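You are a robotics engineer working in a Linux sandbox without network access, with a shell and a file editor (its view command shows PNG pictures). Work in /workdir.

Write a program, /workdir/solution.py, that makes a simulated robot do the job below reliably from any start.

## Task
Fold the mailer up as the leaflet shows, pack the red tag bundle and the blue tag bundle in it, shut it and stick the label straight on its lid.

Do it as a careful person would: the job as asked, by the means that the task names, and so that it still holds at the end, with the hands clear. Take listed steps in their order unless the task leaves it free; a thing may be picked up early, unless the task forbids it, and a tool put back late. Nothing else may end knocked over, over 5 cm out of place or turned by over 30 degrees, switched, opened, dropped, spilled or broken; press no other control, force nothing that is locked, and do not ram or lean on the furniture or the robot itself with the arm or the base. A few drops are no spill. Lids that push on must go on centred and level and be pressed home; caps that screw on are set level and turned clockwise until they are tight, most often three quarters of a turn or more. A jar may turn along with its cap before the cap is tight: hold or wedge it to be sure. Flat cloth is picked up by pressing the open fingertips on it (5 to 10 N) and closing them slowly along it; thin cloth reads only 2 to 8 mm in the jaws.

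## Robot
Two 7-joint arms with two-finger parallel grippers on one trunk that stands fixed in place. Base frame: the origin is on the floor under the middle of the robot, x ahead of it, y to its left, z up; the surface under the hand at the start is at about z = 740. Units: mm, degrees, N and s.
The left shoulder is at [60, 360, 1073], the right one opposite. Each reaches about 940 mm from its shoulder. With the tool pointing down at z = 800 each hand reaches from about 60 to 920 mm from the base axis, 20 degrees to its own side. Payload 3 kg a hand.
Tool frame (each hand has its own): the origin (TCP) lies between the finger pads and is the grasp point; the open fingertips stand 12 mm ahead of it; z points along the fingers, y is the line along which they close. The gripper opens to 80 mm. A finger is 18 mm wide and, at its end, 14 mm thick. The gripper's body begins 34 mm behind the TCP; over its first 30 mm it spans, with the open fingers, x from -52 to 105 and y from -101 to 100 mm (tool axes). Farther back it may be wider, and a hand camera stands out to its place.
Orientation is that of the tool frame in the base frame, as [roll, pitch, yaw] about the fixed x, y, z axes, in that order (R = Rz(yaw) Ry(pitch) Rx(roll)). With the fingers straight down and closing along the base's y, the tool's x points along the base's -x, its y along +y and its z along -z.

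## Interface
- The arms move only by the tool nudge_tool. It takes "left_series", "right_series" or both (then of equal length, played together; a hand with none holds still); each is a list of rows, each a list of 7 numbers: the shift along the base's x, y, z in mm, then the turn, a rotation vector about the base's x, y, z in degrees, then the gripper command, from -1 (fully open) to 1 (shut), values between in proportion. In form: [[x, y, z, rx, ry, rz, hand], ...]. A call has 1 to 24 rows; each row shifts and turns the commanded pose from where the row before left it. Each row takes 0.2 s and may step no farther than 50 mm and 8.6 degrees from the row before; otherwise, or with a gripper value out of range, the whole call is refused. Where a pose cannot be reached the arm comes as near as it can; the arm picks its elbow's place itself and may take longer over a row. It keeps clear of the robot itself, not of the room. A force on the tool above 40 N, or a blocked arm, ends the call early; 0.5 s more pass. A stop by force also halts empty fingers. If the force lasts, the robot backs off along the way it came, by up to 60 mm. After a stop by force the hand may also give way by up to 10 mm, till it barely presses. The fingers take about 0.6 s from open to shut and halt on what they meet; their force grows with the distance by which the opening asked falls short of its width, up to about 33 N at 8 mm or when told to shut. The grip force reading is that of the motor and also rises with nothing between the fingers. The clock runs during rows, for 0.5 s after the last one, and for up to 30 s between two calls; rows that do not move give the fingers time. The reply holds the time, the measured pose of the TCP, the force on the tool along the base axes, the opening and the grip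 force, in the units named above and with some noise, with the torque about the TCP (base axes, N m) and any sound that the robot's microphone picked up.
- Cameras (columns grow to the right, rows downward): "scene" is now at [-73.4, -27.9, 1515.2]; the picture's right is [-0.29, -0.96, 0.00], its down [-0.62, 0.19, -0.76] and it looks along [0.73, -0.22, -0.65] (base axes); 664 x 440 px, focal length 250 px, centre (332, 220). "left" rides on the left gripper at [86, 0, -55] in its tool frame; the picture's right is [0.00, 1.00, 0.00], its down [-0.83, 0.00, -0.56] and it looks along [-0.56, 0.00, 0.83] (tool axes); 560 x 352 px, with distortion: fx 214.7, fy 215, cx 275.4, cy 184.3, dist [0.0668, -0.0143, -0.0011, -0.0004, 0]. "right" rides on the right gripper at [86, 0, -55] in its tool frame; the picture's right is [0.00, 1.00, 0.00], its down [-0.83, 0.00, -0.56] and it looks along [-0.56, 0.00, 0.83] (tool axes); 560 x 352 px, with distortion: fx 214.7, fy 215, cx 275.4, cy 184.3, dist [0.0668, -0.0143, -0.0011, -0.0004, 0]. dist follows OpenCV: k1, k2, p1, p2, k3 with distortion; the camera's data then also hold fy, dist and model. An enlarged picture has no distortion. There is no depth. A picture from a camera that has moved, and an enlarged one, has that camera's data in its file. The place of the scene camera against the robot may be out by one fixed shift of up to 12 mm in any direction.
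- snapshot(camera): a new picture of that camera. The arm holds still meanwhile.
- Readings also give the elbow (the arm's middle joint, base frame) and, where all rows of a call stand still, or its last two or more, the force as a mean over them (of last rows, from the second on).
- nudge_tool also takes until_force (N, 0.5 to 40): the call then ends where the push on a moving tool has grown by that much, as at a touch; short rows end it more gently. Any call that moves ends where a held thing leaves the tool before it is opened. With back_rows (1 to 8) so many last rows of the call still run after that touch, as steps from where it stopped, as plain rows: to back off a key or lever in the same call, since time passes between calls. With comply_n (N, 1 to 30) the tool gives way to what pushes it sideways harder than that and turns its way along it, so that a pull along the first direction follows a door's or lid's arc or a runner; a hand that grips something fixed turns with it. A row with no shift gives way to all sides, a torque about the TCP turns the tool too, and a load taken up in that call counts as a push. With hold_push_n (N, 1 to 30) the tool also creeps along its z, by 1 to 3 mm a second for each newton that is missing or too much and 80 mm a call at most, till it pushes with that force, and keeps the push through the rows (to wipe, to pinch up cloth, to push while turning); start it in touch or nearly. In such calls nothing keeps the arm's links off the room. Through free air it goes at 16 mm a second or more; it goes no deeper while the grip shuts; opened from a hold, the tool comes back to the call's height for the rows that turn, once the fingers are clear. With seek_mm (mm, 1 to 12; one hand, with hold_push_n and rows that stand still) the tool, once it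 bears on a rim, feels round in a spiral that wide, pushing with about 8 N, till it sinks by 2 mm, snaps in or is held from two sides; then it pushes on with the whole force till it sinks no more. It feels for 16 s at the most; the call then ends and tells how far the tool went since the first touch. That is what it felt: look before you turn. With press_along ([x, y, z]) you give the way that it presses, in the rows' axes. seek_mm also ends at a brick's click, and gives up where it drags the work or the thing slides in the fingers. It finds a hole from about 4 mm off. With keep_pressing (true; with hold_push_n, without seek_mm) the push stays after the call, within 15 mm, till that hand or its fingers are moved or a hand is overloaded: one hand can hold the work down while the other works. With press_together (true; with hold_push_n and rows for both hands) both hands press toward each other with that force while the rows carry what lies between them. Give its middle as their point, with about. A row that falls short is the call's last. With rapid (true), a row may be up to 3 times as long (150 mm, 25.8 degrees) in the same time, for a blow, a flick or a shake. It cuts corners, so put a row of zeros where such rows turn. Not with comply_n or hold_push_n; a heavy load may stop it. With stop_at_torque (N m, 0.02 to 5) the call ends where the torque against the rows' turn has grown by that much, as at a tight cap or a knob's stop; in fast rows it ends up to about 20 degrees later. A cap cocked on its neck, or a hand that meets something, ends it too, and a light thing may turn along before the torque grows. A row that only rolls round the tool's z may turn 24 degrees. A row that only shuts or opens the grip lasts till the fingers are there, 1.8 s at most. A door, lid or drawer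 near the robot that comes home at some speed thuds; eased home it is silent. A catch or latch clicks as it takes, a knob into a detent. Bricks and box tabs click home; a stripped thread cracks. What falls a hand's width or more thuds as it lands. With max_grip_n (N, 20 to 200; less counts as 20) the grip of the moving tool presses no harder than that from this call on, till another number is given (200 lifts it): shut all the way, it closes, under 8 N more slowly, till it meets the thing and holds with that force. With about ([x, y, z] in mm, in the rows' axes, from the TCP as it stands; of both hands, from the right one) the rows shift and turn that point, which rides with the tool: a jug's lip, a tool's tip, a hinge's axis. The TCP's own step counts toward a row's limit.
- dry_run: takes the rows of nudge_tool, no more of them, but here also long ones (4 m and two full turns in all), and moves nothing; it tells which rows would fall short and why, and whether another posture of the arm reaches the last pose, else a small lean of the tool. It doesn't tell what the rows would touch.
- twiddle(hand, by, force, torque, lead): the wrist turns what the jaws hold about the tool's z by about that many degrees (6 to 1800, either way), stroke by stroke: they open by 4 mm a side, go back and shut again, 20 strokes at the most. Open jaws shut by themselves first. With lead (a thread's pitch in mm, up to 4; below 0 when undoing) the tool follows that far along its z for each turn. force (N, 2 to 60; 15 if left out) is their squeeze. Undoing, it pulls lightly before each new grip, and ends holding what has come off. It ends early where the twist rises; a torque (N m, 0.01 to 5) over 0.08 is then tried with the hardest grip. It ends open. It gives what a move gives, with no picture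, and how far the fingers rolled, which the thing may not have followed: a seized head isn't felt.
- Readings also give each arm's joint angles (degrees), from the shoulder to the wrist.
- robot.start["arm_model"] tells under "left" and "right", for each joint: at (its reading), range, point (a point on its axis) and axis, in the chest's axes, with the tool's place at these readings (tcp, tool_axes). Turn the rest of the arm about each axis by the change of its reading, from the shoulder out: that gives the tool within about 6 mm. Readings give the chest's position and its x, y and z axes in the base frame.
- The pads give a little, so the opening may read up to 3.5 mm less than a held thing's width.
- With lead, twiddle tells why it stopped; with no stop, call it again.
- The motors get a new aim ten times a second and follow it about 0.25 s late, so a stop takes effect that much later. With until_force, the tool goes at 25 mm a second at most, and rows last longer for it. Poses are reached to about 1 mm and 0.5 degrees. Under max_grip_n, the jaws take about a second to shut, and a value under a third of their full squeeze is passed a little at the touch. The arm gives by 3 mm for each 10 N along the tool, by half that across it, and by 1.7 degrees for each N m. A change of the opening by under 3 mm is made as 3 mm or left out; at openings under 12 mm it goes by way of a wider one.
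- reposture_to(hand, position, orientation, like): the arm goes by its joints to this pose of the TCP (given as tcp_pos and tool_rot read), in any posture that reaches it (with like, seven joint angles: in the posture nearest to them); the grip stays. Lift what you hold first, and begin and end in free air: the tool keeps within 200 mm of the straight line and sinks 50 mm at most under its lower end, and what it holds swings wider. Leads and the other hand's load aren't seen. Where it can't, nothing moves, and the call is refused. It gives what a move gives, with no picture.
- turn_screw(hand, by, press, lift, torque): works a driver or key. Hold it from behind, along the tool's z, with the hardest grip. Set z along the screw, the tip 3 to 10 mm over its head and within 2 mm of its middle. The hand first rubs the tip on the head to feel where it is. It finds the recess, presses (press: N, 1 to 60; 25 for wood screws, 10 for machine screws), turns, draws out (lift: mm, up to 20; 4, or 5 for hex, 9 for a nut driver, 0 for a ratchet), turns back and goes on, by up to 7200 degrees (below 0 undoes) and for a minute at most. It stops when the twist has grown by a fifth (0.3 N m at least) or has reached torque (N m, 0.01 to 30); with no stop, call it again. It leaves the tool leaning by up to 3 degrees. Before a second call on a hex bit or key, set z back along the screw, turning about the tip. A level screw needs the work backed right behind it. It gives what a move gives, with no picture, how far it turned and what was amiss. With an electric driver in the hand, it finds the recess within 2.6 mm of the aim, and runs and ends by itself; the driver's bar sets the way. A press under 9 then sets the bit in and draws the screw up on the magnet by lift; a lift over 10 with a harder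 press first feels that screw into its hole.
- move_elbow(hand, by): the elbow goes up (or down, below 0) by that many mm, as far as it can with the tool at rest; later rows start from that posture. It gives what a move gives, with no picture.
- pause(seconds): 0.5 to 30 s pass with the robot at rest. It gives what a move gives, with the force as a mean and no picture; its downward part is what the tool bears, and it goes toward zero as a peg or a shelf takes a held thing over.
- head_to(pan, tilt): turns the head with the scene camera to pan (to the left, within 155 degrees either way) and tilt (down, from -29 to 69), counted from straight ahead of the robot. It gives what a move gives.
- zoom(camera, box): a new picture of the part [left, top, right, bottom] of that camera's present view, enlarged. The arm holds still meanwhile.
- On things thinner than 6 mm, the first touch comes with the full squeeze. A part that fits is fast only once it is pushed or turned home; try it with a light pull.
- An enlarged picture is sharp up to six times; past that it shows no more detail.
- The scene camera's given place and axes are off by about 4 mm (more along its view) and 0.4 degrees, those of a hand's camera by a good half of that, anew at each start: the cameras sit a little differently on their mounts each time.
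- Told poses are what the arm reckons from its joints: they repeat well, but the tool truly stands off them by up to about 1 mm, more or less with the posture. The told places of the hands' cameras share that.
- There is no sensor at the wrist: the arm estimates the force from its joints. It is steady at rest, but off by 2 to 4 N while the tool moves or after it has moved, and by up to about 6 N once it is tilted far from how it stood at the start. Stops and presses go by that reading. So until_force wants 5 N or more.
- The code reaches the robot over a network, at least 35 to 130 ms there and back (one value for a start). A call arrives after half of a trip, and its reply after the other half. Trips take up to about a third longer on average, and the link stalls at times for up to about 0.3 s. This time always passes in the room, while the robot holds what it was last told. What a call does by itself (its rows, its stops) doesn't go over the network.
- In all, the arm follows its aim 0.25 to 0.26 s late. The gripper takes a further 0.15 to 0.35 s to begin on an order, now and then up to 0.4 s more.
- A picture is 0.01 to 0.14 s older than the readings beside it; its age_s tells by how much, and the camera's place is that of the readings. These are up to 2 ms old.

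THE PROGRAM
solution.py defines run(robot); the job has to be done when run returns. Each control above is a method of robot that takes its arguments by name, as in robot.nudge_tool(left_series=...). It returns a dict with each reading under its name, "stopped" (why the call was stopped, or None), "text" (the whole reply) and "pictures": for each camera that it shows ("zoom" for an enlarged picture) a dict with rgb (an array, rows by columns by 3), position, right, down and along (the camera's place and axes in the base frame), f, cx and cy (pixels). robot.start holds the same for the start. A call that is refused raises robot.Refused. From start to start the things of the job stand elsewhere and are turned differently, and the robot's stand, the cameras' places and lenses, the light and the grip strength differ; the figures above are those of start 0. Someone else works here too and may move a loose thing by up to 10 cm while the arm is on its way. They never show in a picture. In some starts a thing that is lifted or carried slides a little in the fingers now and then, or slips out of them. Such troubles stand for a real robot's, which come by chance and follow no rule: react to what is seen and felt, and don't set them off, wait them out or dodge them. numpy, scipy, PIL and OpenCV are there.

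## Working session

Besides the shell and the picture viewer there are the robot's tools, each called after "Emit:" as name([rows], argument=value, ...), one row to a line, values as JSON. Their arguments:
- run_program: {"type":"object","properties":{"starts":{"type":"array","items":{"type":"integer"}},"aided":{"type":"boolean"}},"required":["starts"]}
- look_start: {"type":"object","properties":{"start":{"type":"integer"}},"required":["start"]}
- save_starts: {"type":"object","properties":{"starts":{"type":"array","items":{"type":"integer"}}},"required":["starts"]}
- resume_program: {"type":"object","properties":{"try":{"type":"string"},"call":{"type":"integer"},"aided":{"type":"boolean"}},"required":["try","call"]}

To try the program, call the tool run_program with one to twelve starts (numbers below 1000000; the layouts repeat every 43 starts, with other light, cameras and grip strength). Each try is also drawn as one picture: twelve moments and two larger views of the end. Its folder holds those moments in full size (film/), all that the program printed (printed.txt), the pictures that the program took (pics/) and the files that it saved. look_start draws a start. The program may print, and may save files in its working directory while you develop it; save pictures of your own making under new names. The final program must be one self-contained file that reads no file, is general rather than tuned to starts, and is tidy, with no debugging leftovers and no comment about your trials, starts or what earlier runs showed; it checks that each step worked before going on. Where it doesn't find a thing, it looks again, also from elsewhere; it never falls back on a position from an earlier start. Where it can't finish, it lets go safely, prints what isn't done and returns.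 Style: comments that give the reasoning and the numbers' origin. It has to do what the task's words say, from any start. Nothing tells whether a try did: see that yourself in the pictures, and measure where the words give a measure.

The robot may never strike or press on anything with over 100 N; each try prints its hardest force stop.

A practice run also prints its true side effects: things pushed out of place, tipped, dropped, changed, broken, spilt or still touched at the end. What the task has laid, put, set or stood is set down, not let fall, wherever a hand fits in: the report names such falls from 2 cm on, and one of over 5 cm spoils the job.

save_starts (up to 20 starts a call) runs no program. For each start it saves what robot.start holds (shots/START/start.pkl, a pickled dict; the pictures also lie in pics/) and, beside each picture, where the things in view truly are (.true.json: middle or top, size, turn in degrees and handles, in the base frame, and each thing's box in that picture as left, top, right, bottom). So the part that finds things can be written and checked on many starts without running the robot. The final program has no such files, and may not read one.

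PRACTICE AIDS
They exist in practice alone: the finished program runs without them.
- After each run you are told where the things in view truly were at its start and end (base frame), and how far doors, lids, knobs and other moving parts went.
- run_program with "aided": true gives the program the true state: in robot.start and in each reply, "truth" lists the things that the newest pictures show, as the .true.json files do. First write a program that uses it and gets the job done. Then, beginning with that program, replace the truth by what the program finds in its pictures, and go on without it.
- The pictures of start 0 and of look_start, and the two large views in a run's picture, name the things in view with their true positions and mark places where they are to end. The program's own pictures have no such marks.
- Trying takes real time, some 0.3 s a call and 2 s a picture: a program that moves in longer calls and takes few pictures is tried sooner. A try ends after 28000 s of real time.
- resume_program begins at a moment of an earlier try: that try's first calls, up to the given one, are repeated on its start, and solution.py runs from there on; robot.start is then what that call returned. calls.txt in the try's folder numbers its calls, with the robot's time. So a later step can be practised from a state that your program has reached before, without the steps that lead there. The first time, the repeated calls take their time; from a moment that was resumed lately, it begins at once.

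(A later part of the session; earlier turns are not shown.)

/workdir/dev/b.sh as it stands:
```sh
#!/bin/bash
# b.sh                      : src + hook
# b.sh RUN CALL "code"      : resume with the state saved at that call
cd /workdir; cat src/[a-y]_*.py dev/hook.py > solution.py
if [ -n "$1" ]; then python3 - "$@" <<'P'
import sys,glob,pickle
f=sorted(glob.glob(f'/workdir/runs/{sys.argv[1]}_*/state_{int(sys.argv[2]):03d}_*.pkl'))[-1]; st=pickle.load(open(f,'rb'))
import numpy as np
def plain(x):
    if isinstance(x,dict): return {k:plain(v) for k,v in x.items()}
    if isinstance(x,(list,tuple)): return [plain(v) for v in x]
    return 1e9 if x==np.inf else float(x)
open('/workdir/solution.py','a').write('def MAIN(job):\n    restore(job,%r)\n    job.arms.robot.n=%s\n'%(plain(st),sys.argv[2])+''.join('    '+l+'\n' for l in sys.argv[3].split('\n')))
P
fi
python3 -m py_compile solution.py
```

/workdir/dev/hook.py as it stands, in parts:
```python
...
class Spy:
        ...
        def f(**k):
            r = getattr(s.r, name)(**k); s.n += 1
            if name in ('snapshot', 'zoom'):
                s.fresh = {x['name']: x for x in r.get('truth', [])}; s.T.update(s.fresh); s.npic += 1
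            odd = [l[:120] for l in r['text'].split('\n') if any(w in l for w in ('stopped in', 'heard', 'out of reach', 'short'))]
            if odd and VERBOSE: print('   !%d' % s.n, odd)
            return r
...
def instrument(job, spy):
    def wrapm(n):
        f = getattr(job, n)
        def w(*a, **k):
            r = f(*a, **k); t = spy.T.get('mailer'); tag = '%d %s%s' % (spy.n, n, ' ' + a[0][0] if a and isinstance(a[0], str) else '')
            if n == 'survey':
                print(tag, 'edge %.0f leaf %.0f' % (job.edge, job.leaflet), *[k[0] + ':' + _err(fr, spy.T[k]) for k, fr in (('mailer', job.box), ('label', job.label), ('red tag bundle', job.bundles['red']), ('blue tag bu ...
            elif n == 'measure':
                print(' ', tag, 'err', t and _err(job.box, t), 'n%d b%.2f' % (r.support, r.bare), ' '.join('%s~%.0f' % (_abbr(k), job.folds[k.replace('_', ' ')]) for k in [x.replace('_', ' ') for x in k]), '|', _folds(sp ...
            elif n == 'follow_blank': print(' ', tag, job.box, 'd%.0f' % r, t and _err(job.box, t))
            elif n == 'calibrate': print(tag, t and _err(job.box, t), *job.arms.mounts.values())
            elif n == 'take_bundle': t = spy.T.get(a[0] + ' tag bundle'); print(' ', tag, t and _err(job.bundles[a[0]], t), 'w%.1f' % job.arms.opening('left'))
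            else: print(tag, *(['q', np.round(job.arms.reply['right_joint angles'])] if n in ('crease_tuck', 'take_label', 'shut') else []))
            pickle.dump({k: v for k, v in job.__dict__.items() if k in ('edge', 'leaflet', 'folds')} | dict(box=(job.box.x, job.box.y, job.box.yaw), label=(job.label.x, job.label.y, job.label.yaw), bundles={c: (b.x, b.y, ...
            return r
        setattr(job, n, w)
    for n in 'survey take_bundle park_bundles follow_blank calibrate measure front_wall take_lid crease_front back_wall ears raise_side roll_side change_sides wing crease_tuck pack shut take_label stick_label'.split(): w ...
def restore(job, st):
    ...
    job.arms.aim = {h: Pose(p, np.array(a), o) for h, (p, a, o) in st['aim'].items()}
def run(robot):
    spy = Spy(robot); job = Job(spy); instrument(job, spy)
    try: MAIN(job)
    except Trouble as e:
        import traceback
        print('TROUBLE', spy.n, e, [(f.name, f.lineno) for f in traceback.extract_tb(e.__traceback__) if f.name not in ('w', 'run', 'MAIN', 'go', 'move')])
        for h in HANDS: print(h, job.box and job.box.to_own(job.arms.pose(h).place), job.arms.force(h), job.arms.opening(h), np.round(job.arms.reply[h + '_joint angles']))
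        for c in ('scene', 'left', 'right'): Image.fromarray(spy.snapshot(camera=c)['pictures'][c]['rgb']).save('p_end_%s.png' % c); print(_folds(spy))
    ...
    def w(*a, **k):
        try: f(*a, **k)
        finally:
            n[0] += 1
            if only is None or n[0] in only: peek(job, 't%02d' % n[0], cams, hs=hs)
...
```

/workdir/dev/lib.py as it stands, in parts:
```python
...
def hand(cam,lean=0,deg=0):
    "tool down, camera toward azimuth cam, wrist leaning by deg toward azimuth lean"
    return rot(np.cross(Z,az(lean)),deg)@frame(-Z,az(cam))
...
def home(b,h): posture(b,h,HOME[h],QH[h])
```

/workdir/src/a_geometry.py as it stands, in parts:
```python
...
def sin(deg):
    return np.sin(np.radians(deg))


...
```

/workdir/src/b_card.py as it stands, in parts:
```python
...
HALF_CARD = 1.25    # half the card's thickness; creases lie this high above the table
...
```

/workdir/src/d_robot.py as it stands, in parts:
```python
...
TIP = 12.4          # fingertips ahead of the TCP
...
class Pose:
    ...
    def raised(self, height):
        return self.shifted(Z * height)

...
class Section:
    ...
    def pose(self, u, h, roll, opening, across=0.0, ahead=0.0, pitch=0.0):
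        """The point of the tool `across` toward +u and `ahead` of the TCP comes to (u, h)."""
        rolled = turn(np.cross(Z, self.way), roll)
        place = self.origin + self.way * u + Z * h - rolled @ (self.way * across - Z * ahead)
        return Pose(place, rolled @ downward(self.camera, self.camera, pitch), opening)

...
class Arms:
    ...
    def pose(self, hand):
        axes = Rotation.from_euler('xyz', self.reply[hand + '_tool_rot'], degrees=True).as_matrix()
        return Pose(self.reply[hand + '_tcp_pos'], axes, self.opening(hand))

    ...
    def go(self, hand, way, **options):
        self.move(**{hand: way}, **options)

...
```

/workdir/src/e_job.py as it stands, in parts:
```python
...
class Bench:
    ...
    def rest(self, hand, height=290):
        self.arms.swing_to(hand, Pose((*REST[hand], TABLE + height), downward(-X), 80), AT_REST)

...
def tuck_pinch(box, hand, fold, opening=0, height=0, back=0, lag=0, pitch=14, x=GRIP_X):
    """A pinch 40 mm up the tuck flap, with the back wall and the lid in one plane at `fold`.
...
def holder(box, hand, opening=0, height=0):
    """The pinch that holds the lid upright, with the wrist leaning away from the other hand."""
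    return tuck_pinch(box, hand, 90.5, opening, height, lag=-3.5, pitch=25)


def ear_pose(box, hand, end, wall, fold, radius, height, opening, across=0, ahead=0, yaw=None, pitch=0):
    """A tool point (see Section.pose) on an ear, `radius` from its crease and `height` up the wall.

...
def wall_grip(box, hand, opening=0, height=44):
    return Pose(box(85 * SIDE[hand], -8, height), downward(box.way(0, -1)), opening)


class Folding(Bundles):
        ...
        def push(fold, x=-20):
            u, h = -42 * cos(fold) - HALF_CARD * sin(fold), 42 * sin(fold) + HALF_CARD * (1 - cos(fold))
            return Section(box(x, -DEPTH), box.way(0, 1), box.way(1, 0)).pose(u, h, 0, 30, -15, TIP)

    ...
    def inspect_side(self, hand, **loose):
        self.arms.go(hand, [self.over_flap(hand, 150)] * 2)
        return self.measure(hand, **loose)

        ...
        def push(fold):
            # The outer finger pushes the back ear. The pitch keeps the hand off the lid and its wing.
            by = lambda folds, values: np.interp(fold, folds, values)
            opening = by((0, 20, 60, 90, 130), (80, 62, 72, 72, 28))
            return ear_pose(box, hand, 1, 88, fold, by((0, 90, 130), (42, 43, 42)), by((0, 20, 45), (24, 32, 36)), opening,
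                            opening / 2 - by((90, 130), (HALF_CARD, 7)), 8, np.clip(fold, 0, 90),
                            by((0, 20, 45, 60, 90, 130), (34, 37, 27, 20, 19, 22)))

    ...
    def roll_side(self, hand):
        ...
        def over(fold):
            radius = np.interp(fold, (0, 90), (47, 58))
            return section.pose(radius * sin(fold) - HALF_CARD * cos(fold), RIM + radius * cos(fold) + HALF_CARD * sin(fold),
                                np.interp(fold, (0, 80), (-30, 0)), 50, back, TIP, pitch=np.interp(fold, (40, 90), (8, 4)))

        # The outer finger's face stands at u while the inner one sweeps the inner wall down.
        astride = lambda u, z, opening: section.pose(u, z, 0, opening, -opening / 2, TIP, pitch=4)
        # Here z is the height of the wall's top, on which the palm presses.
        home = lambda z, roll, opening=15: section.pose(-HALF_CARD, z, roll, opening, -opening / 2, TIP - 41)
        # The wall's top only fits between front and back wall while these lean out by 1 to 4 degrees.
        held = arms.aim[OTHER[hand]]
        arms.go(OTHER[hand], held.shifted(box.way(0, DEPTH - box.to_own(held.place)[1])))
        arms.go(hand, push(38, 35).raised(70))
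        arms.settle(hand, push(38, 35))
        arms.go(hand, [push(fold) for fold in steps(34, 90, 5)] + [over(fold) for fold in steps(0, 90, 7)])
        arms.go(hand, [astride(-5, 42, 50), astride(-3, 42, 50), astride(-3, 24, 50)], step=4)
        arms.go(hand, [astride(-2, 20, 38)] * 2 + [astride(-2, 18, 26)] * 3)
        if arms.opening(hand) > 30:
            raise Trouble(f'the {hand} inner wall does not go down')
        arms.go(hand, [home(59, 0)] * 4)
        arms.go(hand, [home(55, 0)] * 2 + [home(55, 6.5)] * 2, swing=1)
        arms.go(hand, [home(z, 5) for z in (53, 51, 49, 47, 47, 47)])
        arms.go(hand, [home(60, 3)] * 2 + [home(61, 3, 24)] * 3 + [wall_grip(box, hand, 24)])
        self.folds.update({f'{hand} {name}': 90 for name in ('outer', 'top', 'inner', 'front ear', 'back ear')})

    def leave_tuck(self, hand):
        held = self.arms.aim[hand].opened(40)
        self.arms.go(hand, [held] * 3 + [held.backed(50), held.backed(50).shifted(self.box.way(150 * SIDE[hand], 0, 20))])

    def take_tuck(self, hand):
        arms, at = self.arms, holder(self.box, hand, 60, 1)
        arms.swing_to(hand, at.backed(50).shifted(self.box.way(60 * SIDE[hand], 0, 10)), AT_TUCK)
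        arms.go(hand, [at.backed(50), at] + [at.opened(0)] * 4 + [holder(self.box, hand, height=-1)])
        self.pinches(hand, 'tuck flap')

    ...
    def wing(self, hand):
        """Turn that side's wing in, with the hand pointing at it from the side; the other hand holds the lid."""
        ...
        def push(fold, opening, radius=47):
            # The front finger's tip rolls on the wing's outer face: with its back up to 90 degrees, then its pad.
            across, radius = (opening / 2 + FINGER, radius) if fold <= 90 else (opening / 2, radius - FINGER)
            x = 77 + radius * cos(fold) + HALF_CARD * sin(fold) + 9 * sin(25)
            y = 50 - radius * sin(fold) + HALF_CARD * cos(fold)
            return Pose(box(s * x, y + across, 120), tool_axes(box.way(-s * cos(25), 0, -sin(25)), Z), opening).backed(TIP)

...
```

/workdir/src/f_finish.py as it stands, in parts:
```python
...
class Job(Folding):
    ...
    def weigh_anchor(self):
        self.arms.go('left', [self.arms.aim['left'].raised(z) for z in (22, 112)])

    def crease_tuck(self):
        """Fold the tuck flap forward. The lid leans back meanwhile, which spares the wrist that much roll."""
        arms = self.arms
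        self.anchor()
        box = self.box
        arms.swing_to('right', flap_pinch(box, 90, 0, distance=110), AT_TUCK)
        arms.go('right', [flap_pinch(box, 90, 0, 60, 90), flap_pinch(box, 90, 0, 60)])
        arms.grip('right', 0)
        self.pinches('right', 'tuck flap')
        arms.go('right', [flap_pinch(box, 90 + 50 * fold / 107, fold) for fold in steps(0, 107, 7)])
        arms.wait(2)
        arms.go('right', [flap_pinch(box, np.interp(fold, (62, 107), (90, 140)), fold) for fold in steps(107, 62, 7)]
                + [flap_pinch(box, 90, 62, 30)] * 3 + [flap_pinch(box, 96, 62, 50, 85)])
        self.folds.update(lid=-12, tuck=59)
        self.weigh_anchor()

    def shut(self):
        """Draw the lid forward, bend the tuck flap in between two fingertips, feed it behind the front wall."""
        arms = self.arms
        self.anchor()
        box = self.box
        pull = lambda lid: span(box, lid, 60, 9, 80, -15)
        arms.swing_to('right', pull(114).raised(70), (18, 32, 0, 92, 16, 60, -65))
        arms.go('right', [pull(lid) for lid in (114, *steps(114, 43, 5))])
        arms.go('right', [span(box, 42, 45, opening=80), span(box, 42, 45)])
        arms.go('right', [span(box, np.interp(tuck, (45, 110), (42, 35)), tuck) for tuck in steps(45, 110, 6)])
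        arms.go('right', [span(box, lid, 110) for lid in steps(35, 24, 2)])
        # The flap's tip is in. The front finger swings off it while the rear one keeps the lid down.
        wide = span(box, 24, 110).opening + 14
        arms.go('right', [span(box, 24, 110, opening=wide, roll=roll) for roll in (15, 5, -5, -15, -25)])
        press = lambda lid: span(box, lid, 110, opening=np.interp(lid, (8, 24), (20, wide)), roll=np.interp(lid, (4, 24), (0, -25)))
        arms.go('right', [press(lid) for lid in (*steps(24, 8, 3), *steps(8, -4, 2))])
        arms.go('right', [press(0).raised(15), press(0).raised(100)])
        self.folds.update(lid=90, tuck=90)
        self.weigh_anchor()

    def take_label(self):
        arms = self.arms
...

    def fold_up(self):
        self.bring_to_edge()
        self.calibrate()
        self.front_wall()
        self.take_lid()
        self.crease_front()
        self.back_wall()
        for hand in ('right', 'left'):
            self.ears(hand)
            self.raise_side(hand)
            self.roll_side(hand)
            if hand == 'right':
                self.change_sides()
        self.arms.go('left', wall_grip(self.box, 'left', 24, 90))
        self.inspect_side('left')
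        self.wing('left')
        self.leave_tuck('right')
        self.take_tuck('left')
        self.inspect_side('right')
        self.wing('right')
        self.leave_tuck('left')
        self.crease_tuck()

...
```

```bash
cd /workdir; python3 - <<'E'
import re
p='src/e_job.py'; s=open(p).read()
old=s[s.index("        home = lambda z, roll, opening=15"):s.index("        arms.go(hand, push(38, 35).raised(70))")]
s=s.replace(old,"        home = lambda z, roll, opening=10.5: section.pose(-HALF_CARD - 4.75 + 4.75, z, roll, opening, -4.75, TIP - 41)\n")
old=s[s.index("        arms.go(hand, [home(59, 0)] * 4)"):s.index("        self.folds.update({f'{hand} {name}': 90 for name in ('outer'")]
s=s.replace(old,"""        arms.heard = ''
        for roll in (0, 3, 6, -3):
            arms.go(hand, [home(60, 0)] * 4)
            arms.go(hand, [home(56, 0)] * 2 + [home(56, roll)] * 2, swing=1)
            arms.go(hand, [home(z, roll) for z in (54, 52, 50, 48, 47, 47, 47)])
            if arms.heard.count('click') >= 2:
                break
        arms.go(hand, [home(60, 0)] * 2 + [home(61, 0, 24)] * 3 + [wall_grip(box, hand, 24)])
""")
open(p,'w').write(s)
E
dev/b.sh 095 158 "trace(job, only=range(6,30))
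job.roll_side('right')
peek(job,'end',('right','scene'))"
```

```text
(no output)
```

Emit:
resume_program(try="runs/095_start9", call=158, aided=true)

```text
start 9: the program ran to its end; ended at 360 s after 24 calls; force stops 0; side effects: order box flap is still touched; picture: runs/097_start9/film.png
truly, at the start (base frame, mm): mailer middle [561.0, -145.0, 741.0], turned -88.0 degrees; red tag bundle middle [630.0, 182.0, 748.0], turned -117.0 degrees; mailer inside top [565.0, -145.0, 743.0], turned -88.0 degrees; blue tag bundle middle [755.0, 134.0, 748.0], turned -159.0 degrees; label middle [728.0, -439.0, 815.0], turned -119.0 degrees; mailer right back ear middle [646.0, -251.0, 741.0], turned to 0.0 degrees (shut 90.0, open 0.0); mailer right wall top middle [566.0, -294.0, 741.0], turned to 0.0 degrees (shut 90.0, open 0.0); mailer right inner wall middle [567.0, -326.0, 741.0], turned to 0.0 degrees (shut 90.0, open 0.0); mailer right outer wall middle [565.0, -262.0, 741.0], turned to -0.0 degrees (shut 90.0, open 0.0); mailer right lid wing middle [728.0, -238.0, 741.0], turned to 0.0 degrees (shut 90.0, open 0.0); mailer right front ear middle [483.0, -257.0, 741.0], turned to -0.0 degrees (shut 90.0, open 0.0); mailer back wall middle [644.0, -143.0, 741.0], turned to -0.0 degrees (shut 90.0, open 0.0); label feeder middle [764.0, -458.0, 777.0], turned -119.0 degrees; mailer lid middle [724.0, -140.0, 741.0], turned to -0.0 degrees (shut 90.0, open 0.0); mailer left inner wall middle [555.0, 35.0, 741.0], turned to 0.0 degrees (shut 90.0, open 0.0); mailer front wall middle [479.0, -148.0, 741.0], turned to 0.0 degrees (shut 90.0, open 0.0)
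truly, at the end (base frame, mm): mailer middle [589.0, 53.0, 742.0], turned -71.0 degrees; red tag bundle middle [489.0, 486.0, 748.0], turned -90.0 degrees; mailer inside top [593.0, 54.0, 743.0], turned -71.0 degrees; blue tag bundle middle [488.0, 376.0, 748.0], turned 90.0 degrees; mailer right inner wall middle [615.0, -24.0, 771.0], turned to 94.8 degrees (shut 90.0, open 0.0); mailer right outer wall middle [618.0, -31.0, 770.0], turned to 89.5 degrees (shut 90.0, open 0.0); mailer right wall top middle [617.0, -28.0, 799.0], turned to 84.4 degrees (shut 90.0, open 0.0); mailer right front ear middle [587.0, -38.0, 769.0], turned to 89.5 degrees (shut 90.0, open 0.0); mailer right back ear middle [645.0, -18.0, 768.0], turned to 89.5 degrees (shut 90.0, open 0.0); mailer tuck flap middle [630.0, 66.0, 928.0], turned to -1.0 degrees (shut 90.0, open 0.0); mailer right lid wing middle [668.0, -24.0, 852.0], turned to -1.5 degrees (shut 90.0, open 0.0); mailer front wall middle [537.0, 35.0, 770.0], turned to 88.2 degrees (shut 90.0, open 0.0); mailer left lid wing middle [604.0, 161.0, 852.0], turned to 0.1 degrees (shut 90.0, open 0.0); mailer lid middle [636.0, 68.0, 851.0], turned to 4.0 degrees (shut 90.0, open 0.0); mailer back wall middle [640.0, 70.0, 770.0], turned to 90.6 degrees (shut 90.0, open 0.0); mailer left back ear middle [606.0, 173.0, 769.0], turned to -1.1 degrees (shut 90.0, open 0.0)
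truly, parts that move: mailer right back ear turns from 90 (shut) to 0 (open) degrees: 0 at the start, 0 to 90 on the way, 89.5 at the end; mailer right wall top turns from 90 (shut) to 0 (open) degrees: 0 at the start, 0 to 98.4 on the way, 84.4 at the end; mailer right inner wall turns from 90 (shut) to 0 (open) degrees: 0 at the start, 0 to 108.6 on the way, 94.8 at the end; mailer right outer wall turns from 90 (shut) to 0 (open) degrees: -0 at the start, -0 to 90.4 on the way, 89.5 at the end; mailer right lid wing turns from 90 (shut) to 0 (open) degrees: 0 at the start, -1.5 to 0 on the way, -1.5 at the end; mailer right front ear turns from 90 (shut) to 0 (open) degrees: -0 at the start, -0 to 90 on the way, 89.5 at the end; mailer back wall turns from 90 (shut) to 0 (open) degrees: -0 at the start, -0 to 91.3 on the way, 90.6 at the end; mailer lid turns from 90 (shut) to 0 (open) degrees: -0 at the start, -0 to 5.2 on the way, 4 at the end
  > t06 r [86.  -8.9 32.4] e[ 1.2 -0.9  1. ] F[ 2.  -1.1  2.4] w11.0 
       BW=90 FW=86 L=4 RBE=90 RFE=90 RIW=107 ROW=90 RWT=70 @0.5,2.2,0.1 t0
  > t07 r [85.5 -7.6 29.9] e[0.7 0.4 2.5] F[ 3.  -1.7  5.7] w11.0 
       BW=91 FW=86 L=4 RBE=90 RFE=90 RIW=107 ROW=90 RWT=70 @0.5,2.2,0.1 t0
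  > t08 r [85.7 -7.7 28.1] e[0.9 0.3 9.7] F[ 3.3 -6.3 19. ] w11.0 
       BW=91 FW=86 L=4 RBE=90 RFE=90 RIW=107 ROW=90 RWT=70 @0.5,2.2,0.1 t0
  > t09 r [85.4 -8.5 30.7] e[ 0.6 -0.5 -0.7] F[3.6 1.2 0.2] w11.0 
       BW=91 FW=86 L=5 RBE=90 RFE=90 RIW=107 ROW=90 RWT=70 @0.1,1.3,0.1 t2
  > t10 r [86.4 -7.7 28.5] e[0.1 0.3 1.3] F[-0.2  1.1  2. ] w11.0 
       BW=91 FW=86 L=4 RBE=90 RFE=90 RIW=105 ROW=90 RWT=75 @1.4,1.9,0.1 t0
   !175 ['stopped in row 1 (right hand): the held thing left the tool; the commanded pose is now the measured one']
   !176 ['heard: click, click']
  > t11 r [86.3 -6.9 26.7] e[-0.1  1.1  8.5] F[ 3.2 -6.5 17.7] w10.9 
       BW=91 FW=88 L=4 RBE=90 RFE=90 RIW=95 ROW=90 RWT=85 @0.8,3.2,0.1 t0
  > t12 r [85.  -8.4 43.6] e[-0.  -0.4 -0.4] F[ 1.8  0.3 -0.3] w24.2 
       BW=91 FW=88 L=4 RBE=90 RFE=90 RIW=95 ROW=90 RWT=84 @0.5,2.2,0.1 t0
179 roll_side r
  > end l [-49.7  45.5 202.5] e[-0.1  0.1  0. ] F[ 0.3  0.9 -0.2] w2.8 r [85.  -8.4 43.6] e[-0.  -0.4 -0.4] F[ 1.8  0.3 -0.3] w24.2 
       BW=91 FW=88 L=4 RBE=90 RFE=90 RIW=95 ROW=90 RWT=84 @0.5,2.2,0.1 t0
```

```bash
cd /workdir; python3 - <<'E'
p='src/e_job.py'; s=open(p).read()
s=s.replace('''    """The pinch that holds the lid upright, with the wrist leaning away from the other hand."""
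    return tuck_pinch(box, hand, 90.5, opening, height, lag=-3.5, pitch=25)''','''    """The pinch that holds the lid upright, with the wrist leaning away from the other hand.

    The lid's crease gives by 4 degrees, so the back wall then leans out by 2 or 3: the side walls'
    tops only fit between front and back wall while these do not lean in.
    """
    return tuck_pinch(box, hand, 90.3, opening, height, lag=-1.2, pitch=25)''')
s=s.replace("opening=10.5: section.pose(-HALF_CARD - 4.75 + 4.75, z,","opening=10.5: section.pose(-HALF_CARD, z,")
old=s[s.index("        for roll in (0, 3, 6, -3):"):s.index("        self.folds.update({f'{hand} {name}': 90 for name in ('outer'")]
s=s.replace(old,"""        for roll in (3, 5, 1, 7):
            arms.go(hand, [home(59, 0)] * 4)
            arms.go(hand, [home(56, 0)] * 2 + [home(56, roll)] * 2, swing=1)
            arms.go(hand, [home(z, roll) for z in (54, 52, 50, 48, 47, 47, 47)])
            if arms.heard.count('click') >= 2:
                break
        arms.go(hand, [home(56, 2, 16)] * 3)
        arms.go(hand, [home(z, 2, 16) for z in (53, 50, 47, 45, 45, 45, 45)])
        arms.go(hand, [home(60, 0, 16)] * 2 + [home(61, 0, 24)] * 3 + [wall_grip(box, hand, 24)])
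""")
s=s.replace("y = 50 - radius * sin(fold)","y = 52.5 - radius * sin(fold)")
open(p,'w').write(s)
E
dev/b.sh 095 158 "job.arms.go('left',[holder(Frame(*job.box(0,-5)[:2],job.box.yaw),'left',height=-1)]*3)
job.measure('right')
trace(job, only=range(6,30))
job.roll_side('right')
peek(job,'end',('right','scene'))"
```

```text
(no output)
```

Emit:
resume_program(try="runs/095_start9", call=158, aided=true)

```text
start 9: the program ran to its end; ended at 369 s after 31 calls; force stops 0; side effects: order box flap is still touched; picture: runs/098_start9/film.png
truly, at the start (base frame, mm): mailer middle [561.0, -145.0, 741.0], turned -88.0 degrees; red tag bundle middle [630.0, 182.0, 748.0], turned -117.0 degrees; mailer inside top [565.0, -145.0, 743.0], turned -88.0 degrees; blue tag bundle middle [755.0, 134.0, 748.0], turned -159.0 degrees; label middle [728.0, -439.0, 815.0], turned -119.0 degrees; mailer right back ear middle [646.0, -251.0, 741.0], turned to 0.0 degrees (shut 90.0, open 0.0); mailer right wall top middle [566.0, -294.0, 741.0], turned to 0.0 degrees (shut 90.0, open 0.0); mailer right inner wall middle [567.0, -326.0, 741.0], turned to 0.0 degrees (shut 90.0, open 0.0); mailer right outer wall middle [565.0, -262.0, 741.0], turned to -0.0 degrees (shut 90.0, open 0.0); mailer right lid wing middle [728.0, -238.0, 741.0], turned to 0.0 degrees (shut 90.0, open 0.0); mailer right front ear middle [483.0, -257.0, 741.0], turned to -0.0 degrees (shut 90.0, open 0.0); mailer back wall middle [644.0, -143.0, 741.0], turned to -0.0 degrees (shut 90.0, open 0.0); label feeder middle [764.0, -458.0, 777.0], turned -119.0 degrees; mailer lid middle [724.0, -140.0, 741.0], turned to -0.0 degrees (shut 90.0, open 0.0); mailer left inner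 wall middle [555.0, 35.0, 741.0], turned to 0.0 degrees (shut 90.0, open 0.0); mailer front wall middle [479.0, -148.0, 741.0], turned to 0.0 degrees (shut 90.0, open 0.0)
truly, at the end (base frame, mm): mailer middle [587.0, 53.0, 742.0], turned -71.0 degrees; red tag bundle middle [489.0, 486.0, 748.0], turned -90.0 degrees; mailer inside top [591.0, 55.0, 743.0], turned -71.0 degrees; blue tag bundle middle [488.0, 376.0, 748.0], turned 90.0 degrees; label middle [728.0, -439.0, 815.0], turned -119.0 degrees; mailer right inner wall middle [614.0, -24.0, 771.0], turned to 89.1 degrees (shut 90.0, open 0.0); mailer right outer wall middle [616.0, -30.0, 771.0], turned to 89.5 degrees (shut 90.0, open 0.0); mailer right wall top middle [615.0, -27.0, 799.0], turned to 90.2 degrees (shut 90.0, open 0.0); mailer right front ear middle [585.0, -37.0, 770.0], turned to 89.5 degrees (shut 90.0, open 0.0); mailer right back ear middle [643.0, -17.0, 769.0], turned to 89.5 degrees (shut 90.0, open 0.0); mailer tuck flap middle [631.0, 69.0, 929.0], turned to -2.1 degrees (shut 90.0, open 0.0); mailer right lid wing middle [667.0, -22.0, 852.0], turned to -1.3 degrees (shut 90.0, open 0.0); mailer front wall middle [535.0, 35.0, 770.0], turned to 88.2 degrees (shut 90.0, open 0.0); mailer left lid wing middle [602.0, 162.0, 852.0], turned to 0.1 degrees (shut 90.0, open 0.0); mailer lid middle [634.0, 70.0, 852.0], turned to 2.8 degrees (shut 90.0, open 0.0); mailer back wall middle [638.0, 71.0, 771.0], turned to 90.3 degrees (shut 90.0, open 0.0)
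truly, parts that move: mailer right back ear turns from 90 (shut) to 0 (open) degrees: 0 at the start, 0 to 90 on the way, 89.5 at the end; mailer right wall top turns from 90 (shut) to 0 (open) degrees: 0 at the start, 0 to 98.8 on the way, 90.2 at the end; mailer right inner wall turns from 90 (shut) to 0 (open) degrees: 0 at the start, 0 to 109.1 on the way, 89.1 at the end; mailer right outer wall turns from 90 (shut) to 0 (open) degrees: -0 at the start, -0 to 90.4 on the way, 89.5 at the end; mailer right lid wing turns from 90 (shut) to 0 (open) degrees: 0 at the start, -1.3 to 0 on the way, -1.3 at the end; mailer right front ear turns from 90 (shut) to 0 (open) degrees: -0 at the start, -0 to 90 on the way, 89.5 at the end; mailer back wall turns from 90 (shut) to 0 (open) degrees: -0 at the start, -0 to 90.4 on the way, 90.3 at the end; mailer lid turns from 90 (shut) to 0 (open) degrees: -0 at the start, -0 to 4.6 on the way, 2.8 at the end
  160 measure r err 0.5,2.0,0.1 n187 b0.02  | BW=90 L=4 RBE=86 RFE=84 ROW=44 TF=-3
   !167 ['stopped in row 4 (right hand): the held thing left the tool; the commanded pose is now the measured one']
  > t06 r [84.9 -7.8 30.7] e[0.1 0.2 0.3] F[ 2.9 -0.4  1.7] w10.6 
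       BW=90 FW=86 L=3 RBE=90 RFE=90 RIW=108 ROW=90 RWT=70 @-0.1,0.1,0.1 t0
  > t07 r [85.7 -7.2 28.2] e[-0.6  0.8  1. ] F[-0.6  1.5  4.1] w11.0 
       BW=90 FW=86 L=3 RBE=90 RFE=90 RIW=108 ROW=90 RWT=70 @-0.1,0.1,0.1 t0
  > t08 r [85.8 -6.6 28.1] e[-0.5  1.4  9.9] F[ 1.7 -5.6 21.1] w11.2 
       BW=90 FW=86 L=3 RBE=90 RFE=90 RIW=108 ROW=90 RWT=70 @0.2,1.1,0.1 t0
   !174 ['stopped in row 4 (right hand): the held thing left the tool; the commanded pose is now the measured one']
  > t09 r [85.1 -8.6 30.5] e[ 0.3 -0.6  0.1] F[1.6 1.2 0.3] w10.6 
       BW=90 FW=86 L=3 RBE=90 RFE=90 RIW=108 ROW=90 RWT=70 @-0.4,-0.8,0.1 t1
  > t10 r [86.3 -7.8 28.3] e[-1.   0.2  1.2] F[-1.2 -1.5  6. ] w11.6 
       BW=90 FW=86 L=3 RBE=90 RFE=90 RIW=109 ROW=90 RWT=70 @0.8,-0.2,0.1 t0
   !179 ['heard: click, click']
  > t11 r [86.2 -6.7 26.6] e[-1.1  1.3  8.5] F[-0.5 -2.6 17.6] w11.0 
       BW=90 FW=88 L=3 RBE=90 RFE=90 RIW=94 ROW=90 RWT=87 @-0.1,0.1,0.1 t0
  > t12 r [86.1 -7.9 27.1] e[ 0.3  0.1 -0.2] F[ 0.6 -0.1  1.9] w16.0 
       BW=90 FW=88 RBE=90 RFE=90 RIW=93 ROW=90 RWT=87 @0.2,1.1,0.1 t0
  > t13 r [84.7 -6.7 25.9] e[-1.1  1.3  9.6] F[ 2.  -4.9 20. ] w16.0 
       BW=90 FW=88 L=3 RBE=90 RFE=90 RIW=89 ROW=90 RWT=91 @0.2,1.1,0.1 t0
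  > t14 r [84.6 -8.1 43.7] e[-0.4 -0.1 -0.3] F[ 1.4 -1.4  1.1] w24.0 
       BW=90 FW=88 L=3 RBE=90 RFE=90 RIW=89 ROW=90 RWT=90 @0.2,1.1,0.1 t0
186 roll_side r
  > end l [-51.   47.6 203. ] e[-0.  -0.1 -0.1] F[ 0.8  2.5 -0.1] w2.8 r [84.6 -8.1 43.7] e[-0.4 -0.1 -0.3] F[ 1.4 -1.4  1.1] w24.0 
       BW=90 FW=88 L=3 RBE=90 RFE=90 RIW=89 ROW=90 RWT=90 @0.2,1.1,0.1 t0
```

```bash
cd /workdir; python3 - <<'E'
p='src/e_job.py'; s=open(p).read()
s=s.replace("home = lambda z, roll, opening=10.5:","home = lambda z, roll, opening:")
old=s[s.index("        for roll in (3, 5, 1, 7):"):s.index("        self.folds.update({f'{hand} {name}': 90 for name in ('outer'")]
s=s.replace(old,"""        for roll in (1, 3, 5):
            arms.go(hand, [home(60, 0, 0)] * 4)
            arms.go(hand, [home(z, roll, 0) for z in (57, 54, 51, 49, 49)])
            arms.go(hand, [home(49, roll, 13)] * 4)
            arms.go(hand, [home(z, 2, 13) for z in (47, 45, 45, 45)])
            arms.go(hand, [home(58, 0, 13)] * 2)
            if arms.heard.count('click') >= 2:
                break
        arms.go(hand, [home(61, 0, 24)] * 3 + [wall_grip(box, hand, 24)])
""")
open(p,'w').write(s)
E
dev/b.sh 095 158 "trace(job, only=range(6,30))
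job.roll_side('right')"
```

```text
(no output)
```

Emit:
resume_program(try="runs/095_start9", call=158, aided=true)

```text
start 9: the program ran to its end; ended at 356 s after 18 calls; force stops 0; side effects: order box flap is still touched; picture: runs/099_start9/film.png
truly, at the start (base frame, mm): mailer middle [561.0, -145.0, 741.0], turned -88.0 degrees; red tag bundle middle [630.0, 182.0, 748.0], turned -117.0 degrees; mailer inside top [565.0, -145.0, 743.0], turned -88.0 degrees; blue tag bundle middle [755.0, 134.0, 748.0], turned -159.0 degrees; label middle [728.0, -439.0, 815.0], turned -119.0 degrees; mailer right back ear middle [646.0, -251.0, 741.0], turned to 0.0 degrees (shut 90.0, open 0.0); mailer right wall top middle [566.0, -294.0, 741.0], turned to 0.0 degrees (shut 90.0, open 0.0); mailer right inner wall middle [567.0, -326.0, 741.0], turned to 0.0 degrees (shut 90.0, open 0.0); mailer right outer wall middle [565.0, -262.0, 741.0], turned to -0.0 degrees (shut 90.0, open 0.0); mailer right lid wing middle [728.0, -238.0, 741.0], turned to 0.0 degrees (shut 90.0, open 0.0); mailer right front ear middle [483.0, -257.0, 741.0], turned to -0.0 degrees (shut 90.0, open 0.0); mailer back wall middle [644.0, -143.0, 741.0], turned to -0.0 degrees (shut 90.0, open 0.0); label feeder middle [764.0, -458.0, 777.0], turned -119.0 degrees; mailer lid middle [724.0, -140.0, 741.0], turned to -0.0 degrees (shut 90.0, open 0.0); mailer left inner wall middle [555.0, 35.0, 741.0], turned to 0.0 degrees (shut 90.0, open 0.0); mailer front wall middle [479.0, -148.0, 741.0], turned to 0.0 degrees (shut 90.0, open 0.0)
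truly, at the end (base frame, mm): mailer middle [590.0, 53.0, 742.0], turned -71.0 degrees; red tag bundle middle [489.0, 486.0, 748.0], turned -90.0 degrees; mailer inside top [594.0, 54.0, 743.0], turned -71.0 degrees; blue tag bundle middle [488.0, 376.0, 748.0], turned 90.0 degrees; mailer right inner wall middle [616.0, -24.0, 771.0], turned to 89.8 degrees (shut 90.0, open 0.0); mailer right wall top middle [617.0, -28.0, 799.0], turned to 89.4 degrees (shut 90.0, open 0.0); mailer right outer wall middle [619.0, -31.0, 770.0], turned to 89.5 degrees (shut 90.0, open 0.0); mailer right front ear middle [588.0, -38.0, 769.0], turned to 89.5 degrees (shut 90.0, open 0.0); mailer right back ear middle [646.0, -18.0, 768.0], turned to 89.5 degrees (shut 90.0, open 0.0); mailer tuck flap middle [630.0, 66.0, 928.0], turned to -1.4 degrees (shut 90.0, open 0.0); mailer right lid wing middle [668.0, -24.0, 851.0], turned to -1.5 degrees (shut 90.0, open 0.0); mailer front wall middle [538.0, 35.0, 770.0], turned to 88.1 degrees (shut 90.0, open 0.0); mailer left lid wing middle [605.0, 161.0, 851.0], turned to 0.1 degrees (shut 90.0, open 0.0); mailer lid middle [636.0, 68.0, 851.0], turned to 4.2 degrees (shut 90.0, open 0.0); mailer back wall middle [641.0, 70.0, 770.0], turned to 90.8 degrees (shut 90.0, open 0.0); mailer left back ear middle [607.0, 173.0, 769.0], turned to -1.1 degrees (shut 90.0, open 0.0)
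truly, parts that move: mailer right back ear turns from 90 (shut) to 0 (open) degrees: 0 at the start, 0 to 90 on the way, 89.5 at the end; mailer right wall top turns from 90 (shut) to 0 (open) degrees: 0 at the start, 0 to 98.7 on the way, 89.4 at the end; mailer right inner wall turns from 90 (shut) to 0 (open) degrees: 0 at the start, 0 to 108.8 on the way, 89.8 at the end; mailer right outer wall turns from 90 (shut) to 0 (open) degrees: -0 at the start, -0 to 90.4 on the way, 89.5 at the end; mailer right lid wing turns from 90 (shut) to 0 (open) degrees: 0 at the start, -1.5 to 0 on the way, -1.5 at the end; mailer right front ear turns from 90 (shut) to 0 (open) degrees: -0 at the start, -0 to 90 on the way, 89.5 at the end; mailer back wall turns from 90 (shut) to 0 (open) degrees: -0 at the start, -0 to 90.8 on the way, 90.8 at the end; mailer lid turns from 90 (shut) to 0 (open) degrees: -0 at the start, -0 to 5.2 on the way, 4.2 at the end
  > t06 r [86.1 -8.4 32.4] e[ 1.3 -0.4  1. ] F[1.  1.1 3.8] w9.1 
       BW=90 FW=86 L=4 RBE=90 RFE=90 RIW=109 ROW=90 RWT=71 @0.1,1.3,0.1 t0
  > t07 r [85.6 -7.3 32.3] e[ 0.3  0.7 12. ] F[ 5.  -9.5 24.3] w9.2 
       BW=90 FW=86 L=5 RBE=90 RFE=90 RIW=108 ROW=90 RWT=72 @-0.5,2.5,-0.9 t0
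  > t08 r [86.1 -8.1 32.1] e[ 0.8 -0.1 11.8] F[ 1.5 -0.7  1.1] w13.2 
       BW=91 FW=86 L=4 RBE=90 RFE=90 RIW=102 ROW=90 RWT=77 @0.8,3.2,0.1 t0
   !171 ['heard: click, click']
  > t09 r [85.  -6.6 26. ] e[-0.8  1.4  9.7] F[ 1.  -7.5 19.5] w13.2 
       BW=91 FW=88 L=4 RBE=90 RFE=90 RIW=90 ROW=90 RWT=91 @0.8,3.2,0.1 t0
  > t10 r [84.8 -8.7 29.4] e[-0.  -0.7  0. ] F[ 2.3 -0.9 -0.1] w13.3 
       BW=91 FW=88 L=4 RBE=90 RFE=90 RIW=90 ROW=90 RWT=89 @0.8,3.2,0.1 t0
  > t11 r [84.8 -8.5 44.3] e[-0.2 -0.5  0.3] F[1.  0.6 0.4] w24.4 
       BW=91 FW=88 L=4 RBE=90 RFE=90 RIW=90 ROW=90 RWT=89 @0.8,3.2,0.1 t0
176 roll_side r
```

```bash
cd /workdir; python3 - <<'E'
p='src/f_finish.py'; s=open(p).read()
old=s[s.index("    def fold_up(self):"):s.index("def run(robot):")]
s=s.replace(old,'''    def wings(self):
        self.arms.go('left', wall_grip(self.box, 'left', 24, 90))
        self.inspect_side('left')
        self.wing('left')
        self.leave_tuck('right')
        self.take_tuck('left')
        self.inspect_side('right')
        self.wing('right')
        self.leave_tuck('left')

    def plan(self):
        side = lambda hand: [(f'the {hand} ears', self.ears, hand), (f'the {hand} wall', self.raise_side, hand),
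                             (f'the {hand} wall', self.roll_side, hand)]
        return [('finding the things', self.survey), ('making room', self.park_bundles),
                ('making room', self.bring_to_edge), ('the front wall', self.calibrate),
                ('the front wall', self.front_wall), ('the front wall', self.take_lid),
                ('the front wall', self.crease_front), ('the back wall', self.back_wall),
                *side('right'), ('the left ears', self.change_sides), *side('left'),
                ("the lid's wings", self.wings), ('the tuck flap', self.crease_tuck),
                ('packing the blue bundle', self.pack, 'blue', 30), ('packing the red bundle', self.pack, 'red', -30),
                ('shutting the lid', self.shut), ('the label', self.take_label), ('the label', self.stick_label)]

    def run(self):
        for _, step, *arguments in self.plan():
            step(*arguments)


''')
s=s.replace('''        self.folds.update(lid=-12, tuck=59)
        self.weigh_anchor()
''','''        self.folds.update(lid=-12, tuck=59)
        self.weigh_anchor()
        self.rest('right')
        self.rest('left')
''')
s=s.replace('''        self.folds.update(lid=90, tuck=90)
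        self.weigh_anchor()
''','''        self.folds.update(lid=90, tuck=90)
        self.weigh_anchor()
        self.rest('left')
''')
open(p,'w').write(s)
p='dev/hook.py'; s=open(p).read()
s=s.replace("change_sides wing crease_tuck","change_sides wing wings bring_to_edge crease_tuck")
s+='''def go_on(job, first, last=None):
    plan = job.plan(); names = [(' '.join([getattr(f, 'step', f.__name__), *[x for x in a if isinstance(x, str)]])) for _, f, *a in plan]
    for _, f, *a in plan[names.index(first):last and names.index(last) + 1]: f(*a)
'''
s=s.replace("        setattr(job, n, w)","        w.step = n; setattr(job, n, w)")
open(p,'w').write(s)
E
dev/b.sh 099 176 "go_on(job,'change_sides')"
```

```text
(no output)
```

Emit:
resume_program(try="runs/099_start9", call=176, aided=true)

```text
start 9: the program ran to its end; ended at 532 s after 76 calls; force stops 0; side effects: order box flap is still touched; picture: runs/100_start9/film.png
truly, at the start (base frame, mm): mailer middle [561.0, -145.0, 741.0], turned -88.0 degrees; red tag bundle middle [630.0, 182.0, 748.0], turned -117.0 degrees; mailer inside top [565.0, -145.0, 743.0], turned -88.0 degrees; blue tag bundle middle [755.0, 134.0, 748.0], turned -159.0 degrees; label middle [728.0, -439.0, 815.0], turned -119.0 degrees; mailer right back ear middle [646.0, -251.0, 741.0], turned to 0.0 degrees (shut 90.0, open 0.0); mailer right wall top middle [566.0, -294.0, 741.0], turned to 0.0 degrees (shut 90.0, open 0.0); mailer right inner wall middle [567.0, -326.0, 741.0], turned to 0.0 degrees (shut 90.0, open 0.0); mailer right outer wall middle [565.0, -262.0, 741.0], turned to -0.0 degrees (shut 90.0, open 0.0); mailer right lid wing middle [728.0, -238.0, 741.0], turned to 0.0 degrees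 (shut 90.0, open 0.0); mailer right front ear middle [483.0, -257.0, 741.0], turned to -0.0 degrees (shut 90.0, open 0.0); mailer back wall middle [644.0, -143.0, 741.0], turned to -0.0 degrees (shut 90.0, open 0.0); label feeder middle [764.0, -458.0, 777.0], turned -119.0 degrees; mailer lid middle [724.0, -140.0, 741.0], turned to -0.0 degrees (shut 90.0, open 0.0); mailer left inner wall middle [555.0, 35.0, 741.0], turned to 0.0 degrees (shut 90.0, open 0.0); mailer front wall middle [479.0, -148.0, 741.0], turned to 0.0 degrees (shut 90.0, open 0.0)
truly, at the end (base frame, mm): mailer middle [547.0, -84.0, 746.0], turned -126.0 degrees; red tag bundle middle [489.0, 486.0, 748.0], turned -90.0 degrees; mailer inside top [550.0, -86.0, 747.0], turned -126.0 degrees; blue tag bundle middle [488.0, 376.0, 748.0], turned 90.0 degrees; label middle [728.0, -439.0, 815.0], turned -119.0 degrees; mailer tuck flap middle [595.0, -109.0, 918.0], turned to -70.9 degrees (shut 90.0, open 0.0); mailer left wall top middle [599.0, -13.0, 799.0], turned to 89.7 degrees (shut 90.0, open 0.0); mailer left outer wall middle [600.0, -12.0, 770.0], turned to 89.5 degrees (shut 90.0, open 0.0); mailer left inner wall middle [596.0, -17.0, 771.0], turned to 89.6 degrees (shut 90.0, open 0.0); mailer left lid wing middle [614.0, -30.0, 847.0], turned to 87.6 degrees (shut 90.0, open 0.0); mailer lid middle [584.0, -105.0, 854.0], turned to 10.1 degrees (shut 90.0, open 0.0); mailer front wall middle [504.0, -51.0, 774.0], turned to 89.5 degrees (shut 90.0, open 0.0); mailer back wall middle [591.0, -115.0, 774.0], turned to 91.3 degrees (shut 90.0, open 0.0); mailer right lid wing middle [522.0, -155.0, 854.0], turned to 88.5 degrees (shut 90.0, open 0.0); mailer right wall top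 middle [498.0, -150.0, 807.0], turned to 88.5 degrees (shut 90.0, open 0.0); mailer right outer wall middle [496.0, -154.0, 779.0], turned to 89.5 degrees (shut 90.0, open 0.0)
truly, parts that move: mailer right back ear turns from 90 (shut) to 0 (open) degrees: 0 at the start, 0 to 90 on the way, 89.5 at the end; mailer right wall top turns from 90 (shut) to 0 (open) degrees: 0 at the start, 0 to 98.7 on the way, 88.5 at the end; mailer right inner wall turns from 90 (shut) to 0 (open) degrees: 0 at the start, 0 to 108.8 on the way, 90.7 at the end; mailer right outer wall turns from 90 (shut) to 0 (open) degrees: -0 at the start, -0 to 90.4 on the way, 89.5 at the end; mailer right lid wing turns from 90 (shut) to 0 (open) degrees: 0 at the start, -1.5 to 157.1 on the way, 88.5 at the end; mailer right front ear turns from 90 (shut) to 0 (open) degrees: -0 at the start, -0 to 90 on the way, 89.5 at the end; mailer back wall turns from 90 (shut) to 0 (open) degrees: -0 at the start, -0 to 91.4 on the way, 91.3 at the end; mailer lid turns from 90 (shut) to 0 (open) degrees: -0 at the start, -0 to 21.8 on the way, 10.1 at the end
  182 measure r err -0.7,1.3,-0.5 n190 b0.01  | BW=91 FW=88 RBE=90 RFE=90 RIW=91 ROW=90 RWT=89
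184 change_sides
  186 measure l err 0.4,0.3,0.7 n208 b0.00  | LFE=-36 RBE=90 RWT=89
  201 measure l err -0.2,0.7,0.4 n228 b0.00 LBE~71 LFE~86 | LBE=75 LFE=84 RBE=90 RWT=89
201 ears l
  210 measure l err 1.4,0.7,0.3 n178 b0.01 LO~46 | BW=89 LOW=44 L=3 RBE=90 RIW=91 RWT=89
210 raise_side l
   !220 ['heard: click, click']
222 roll_side l
  225 measure l err 2.3,0.5,0.4 n152 b0.00  | LBE=90 LFE=90 LIW=90 LOW=90 LWT=90 L=3 RBE=90 RWT=89
231 wing l
  236 measure r err 0.5,1.5,-0.0 n157 b0.00  | LBE=90 LLW=88 LWT=90 RBE=90 RFE=90 RIW=91 ROW=90 RWT=88
242 wing r
243 wings
TROUBLE 249 the right hand has not got the tuck flap [('go_on', 1375), ('crease_tuck', 1203), ('pinches', 849)]
left [-98.7  -0.   57. ] [0.5 1.1 0.6] 75.8 [  -5.   47.   30.  104.   34.   38. -118.]
right [ 21.1  54.  203.5] [ 1.5 -2.2  4.6] 0.0 [ 28.  22.  -4. 111.  14.  42. -59.]
BW=91 FW=90 LBE=90 LFE=90 LIW=90 LLW=88 LOW=90 LWT=90 L=10 RLW=88 TF=-71
BW=91 FW=90 LBE=90 LFE=90 LIW=90 LLW=88 LOW=90 LWT=90 L=10 RLW=88 TF=-71
BW=91 FW=90 LIW=90 LLW=88 LOW=90 LWT=90 L=10 RLW=88 ROW=90 RWT=88 TF=-71
```

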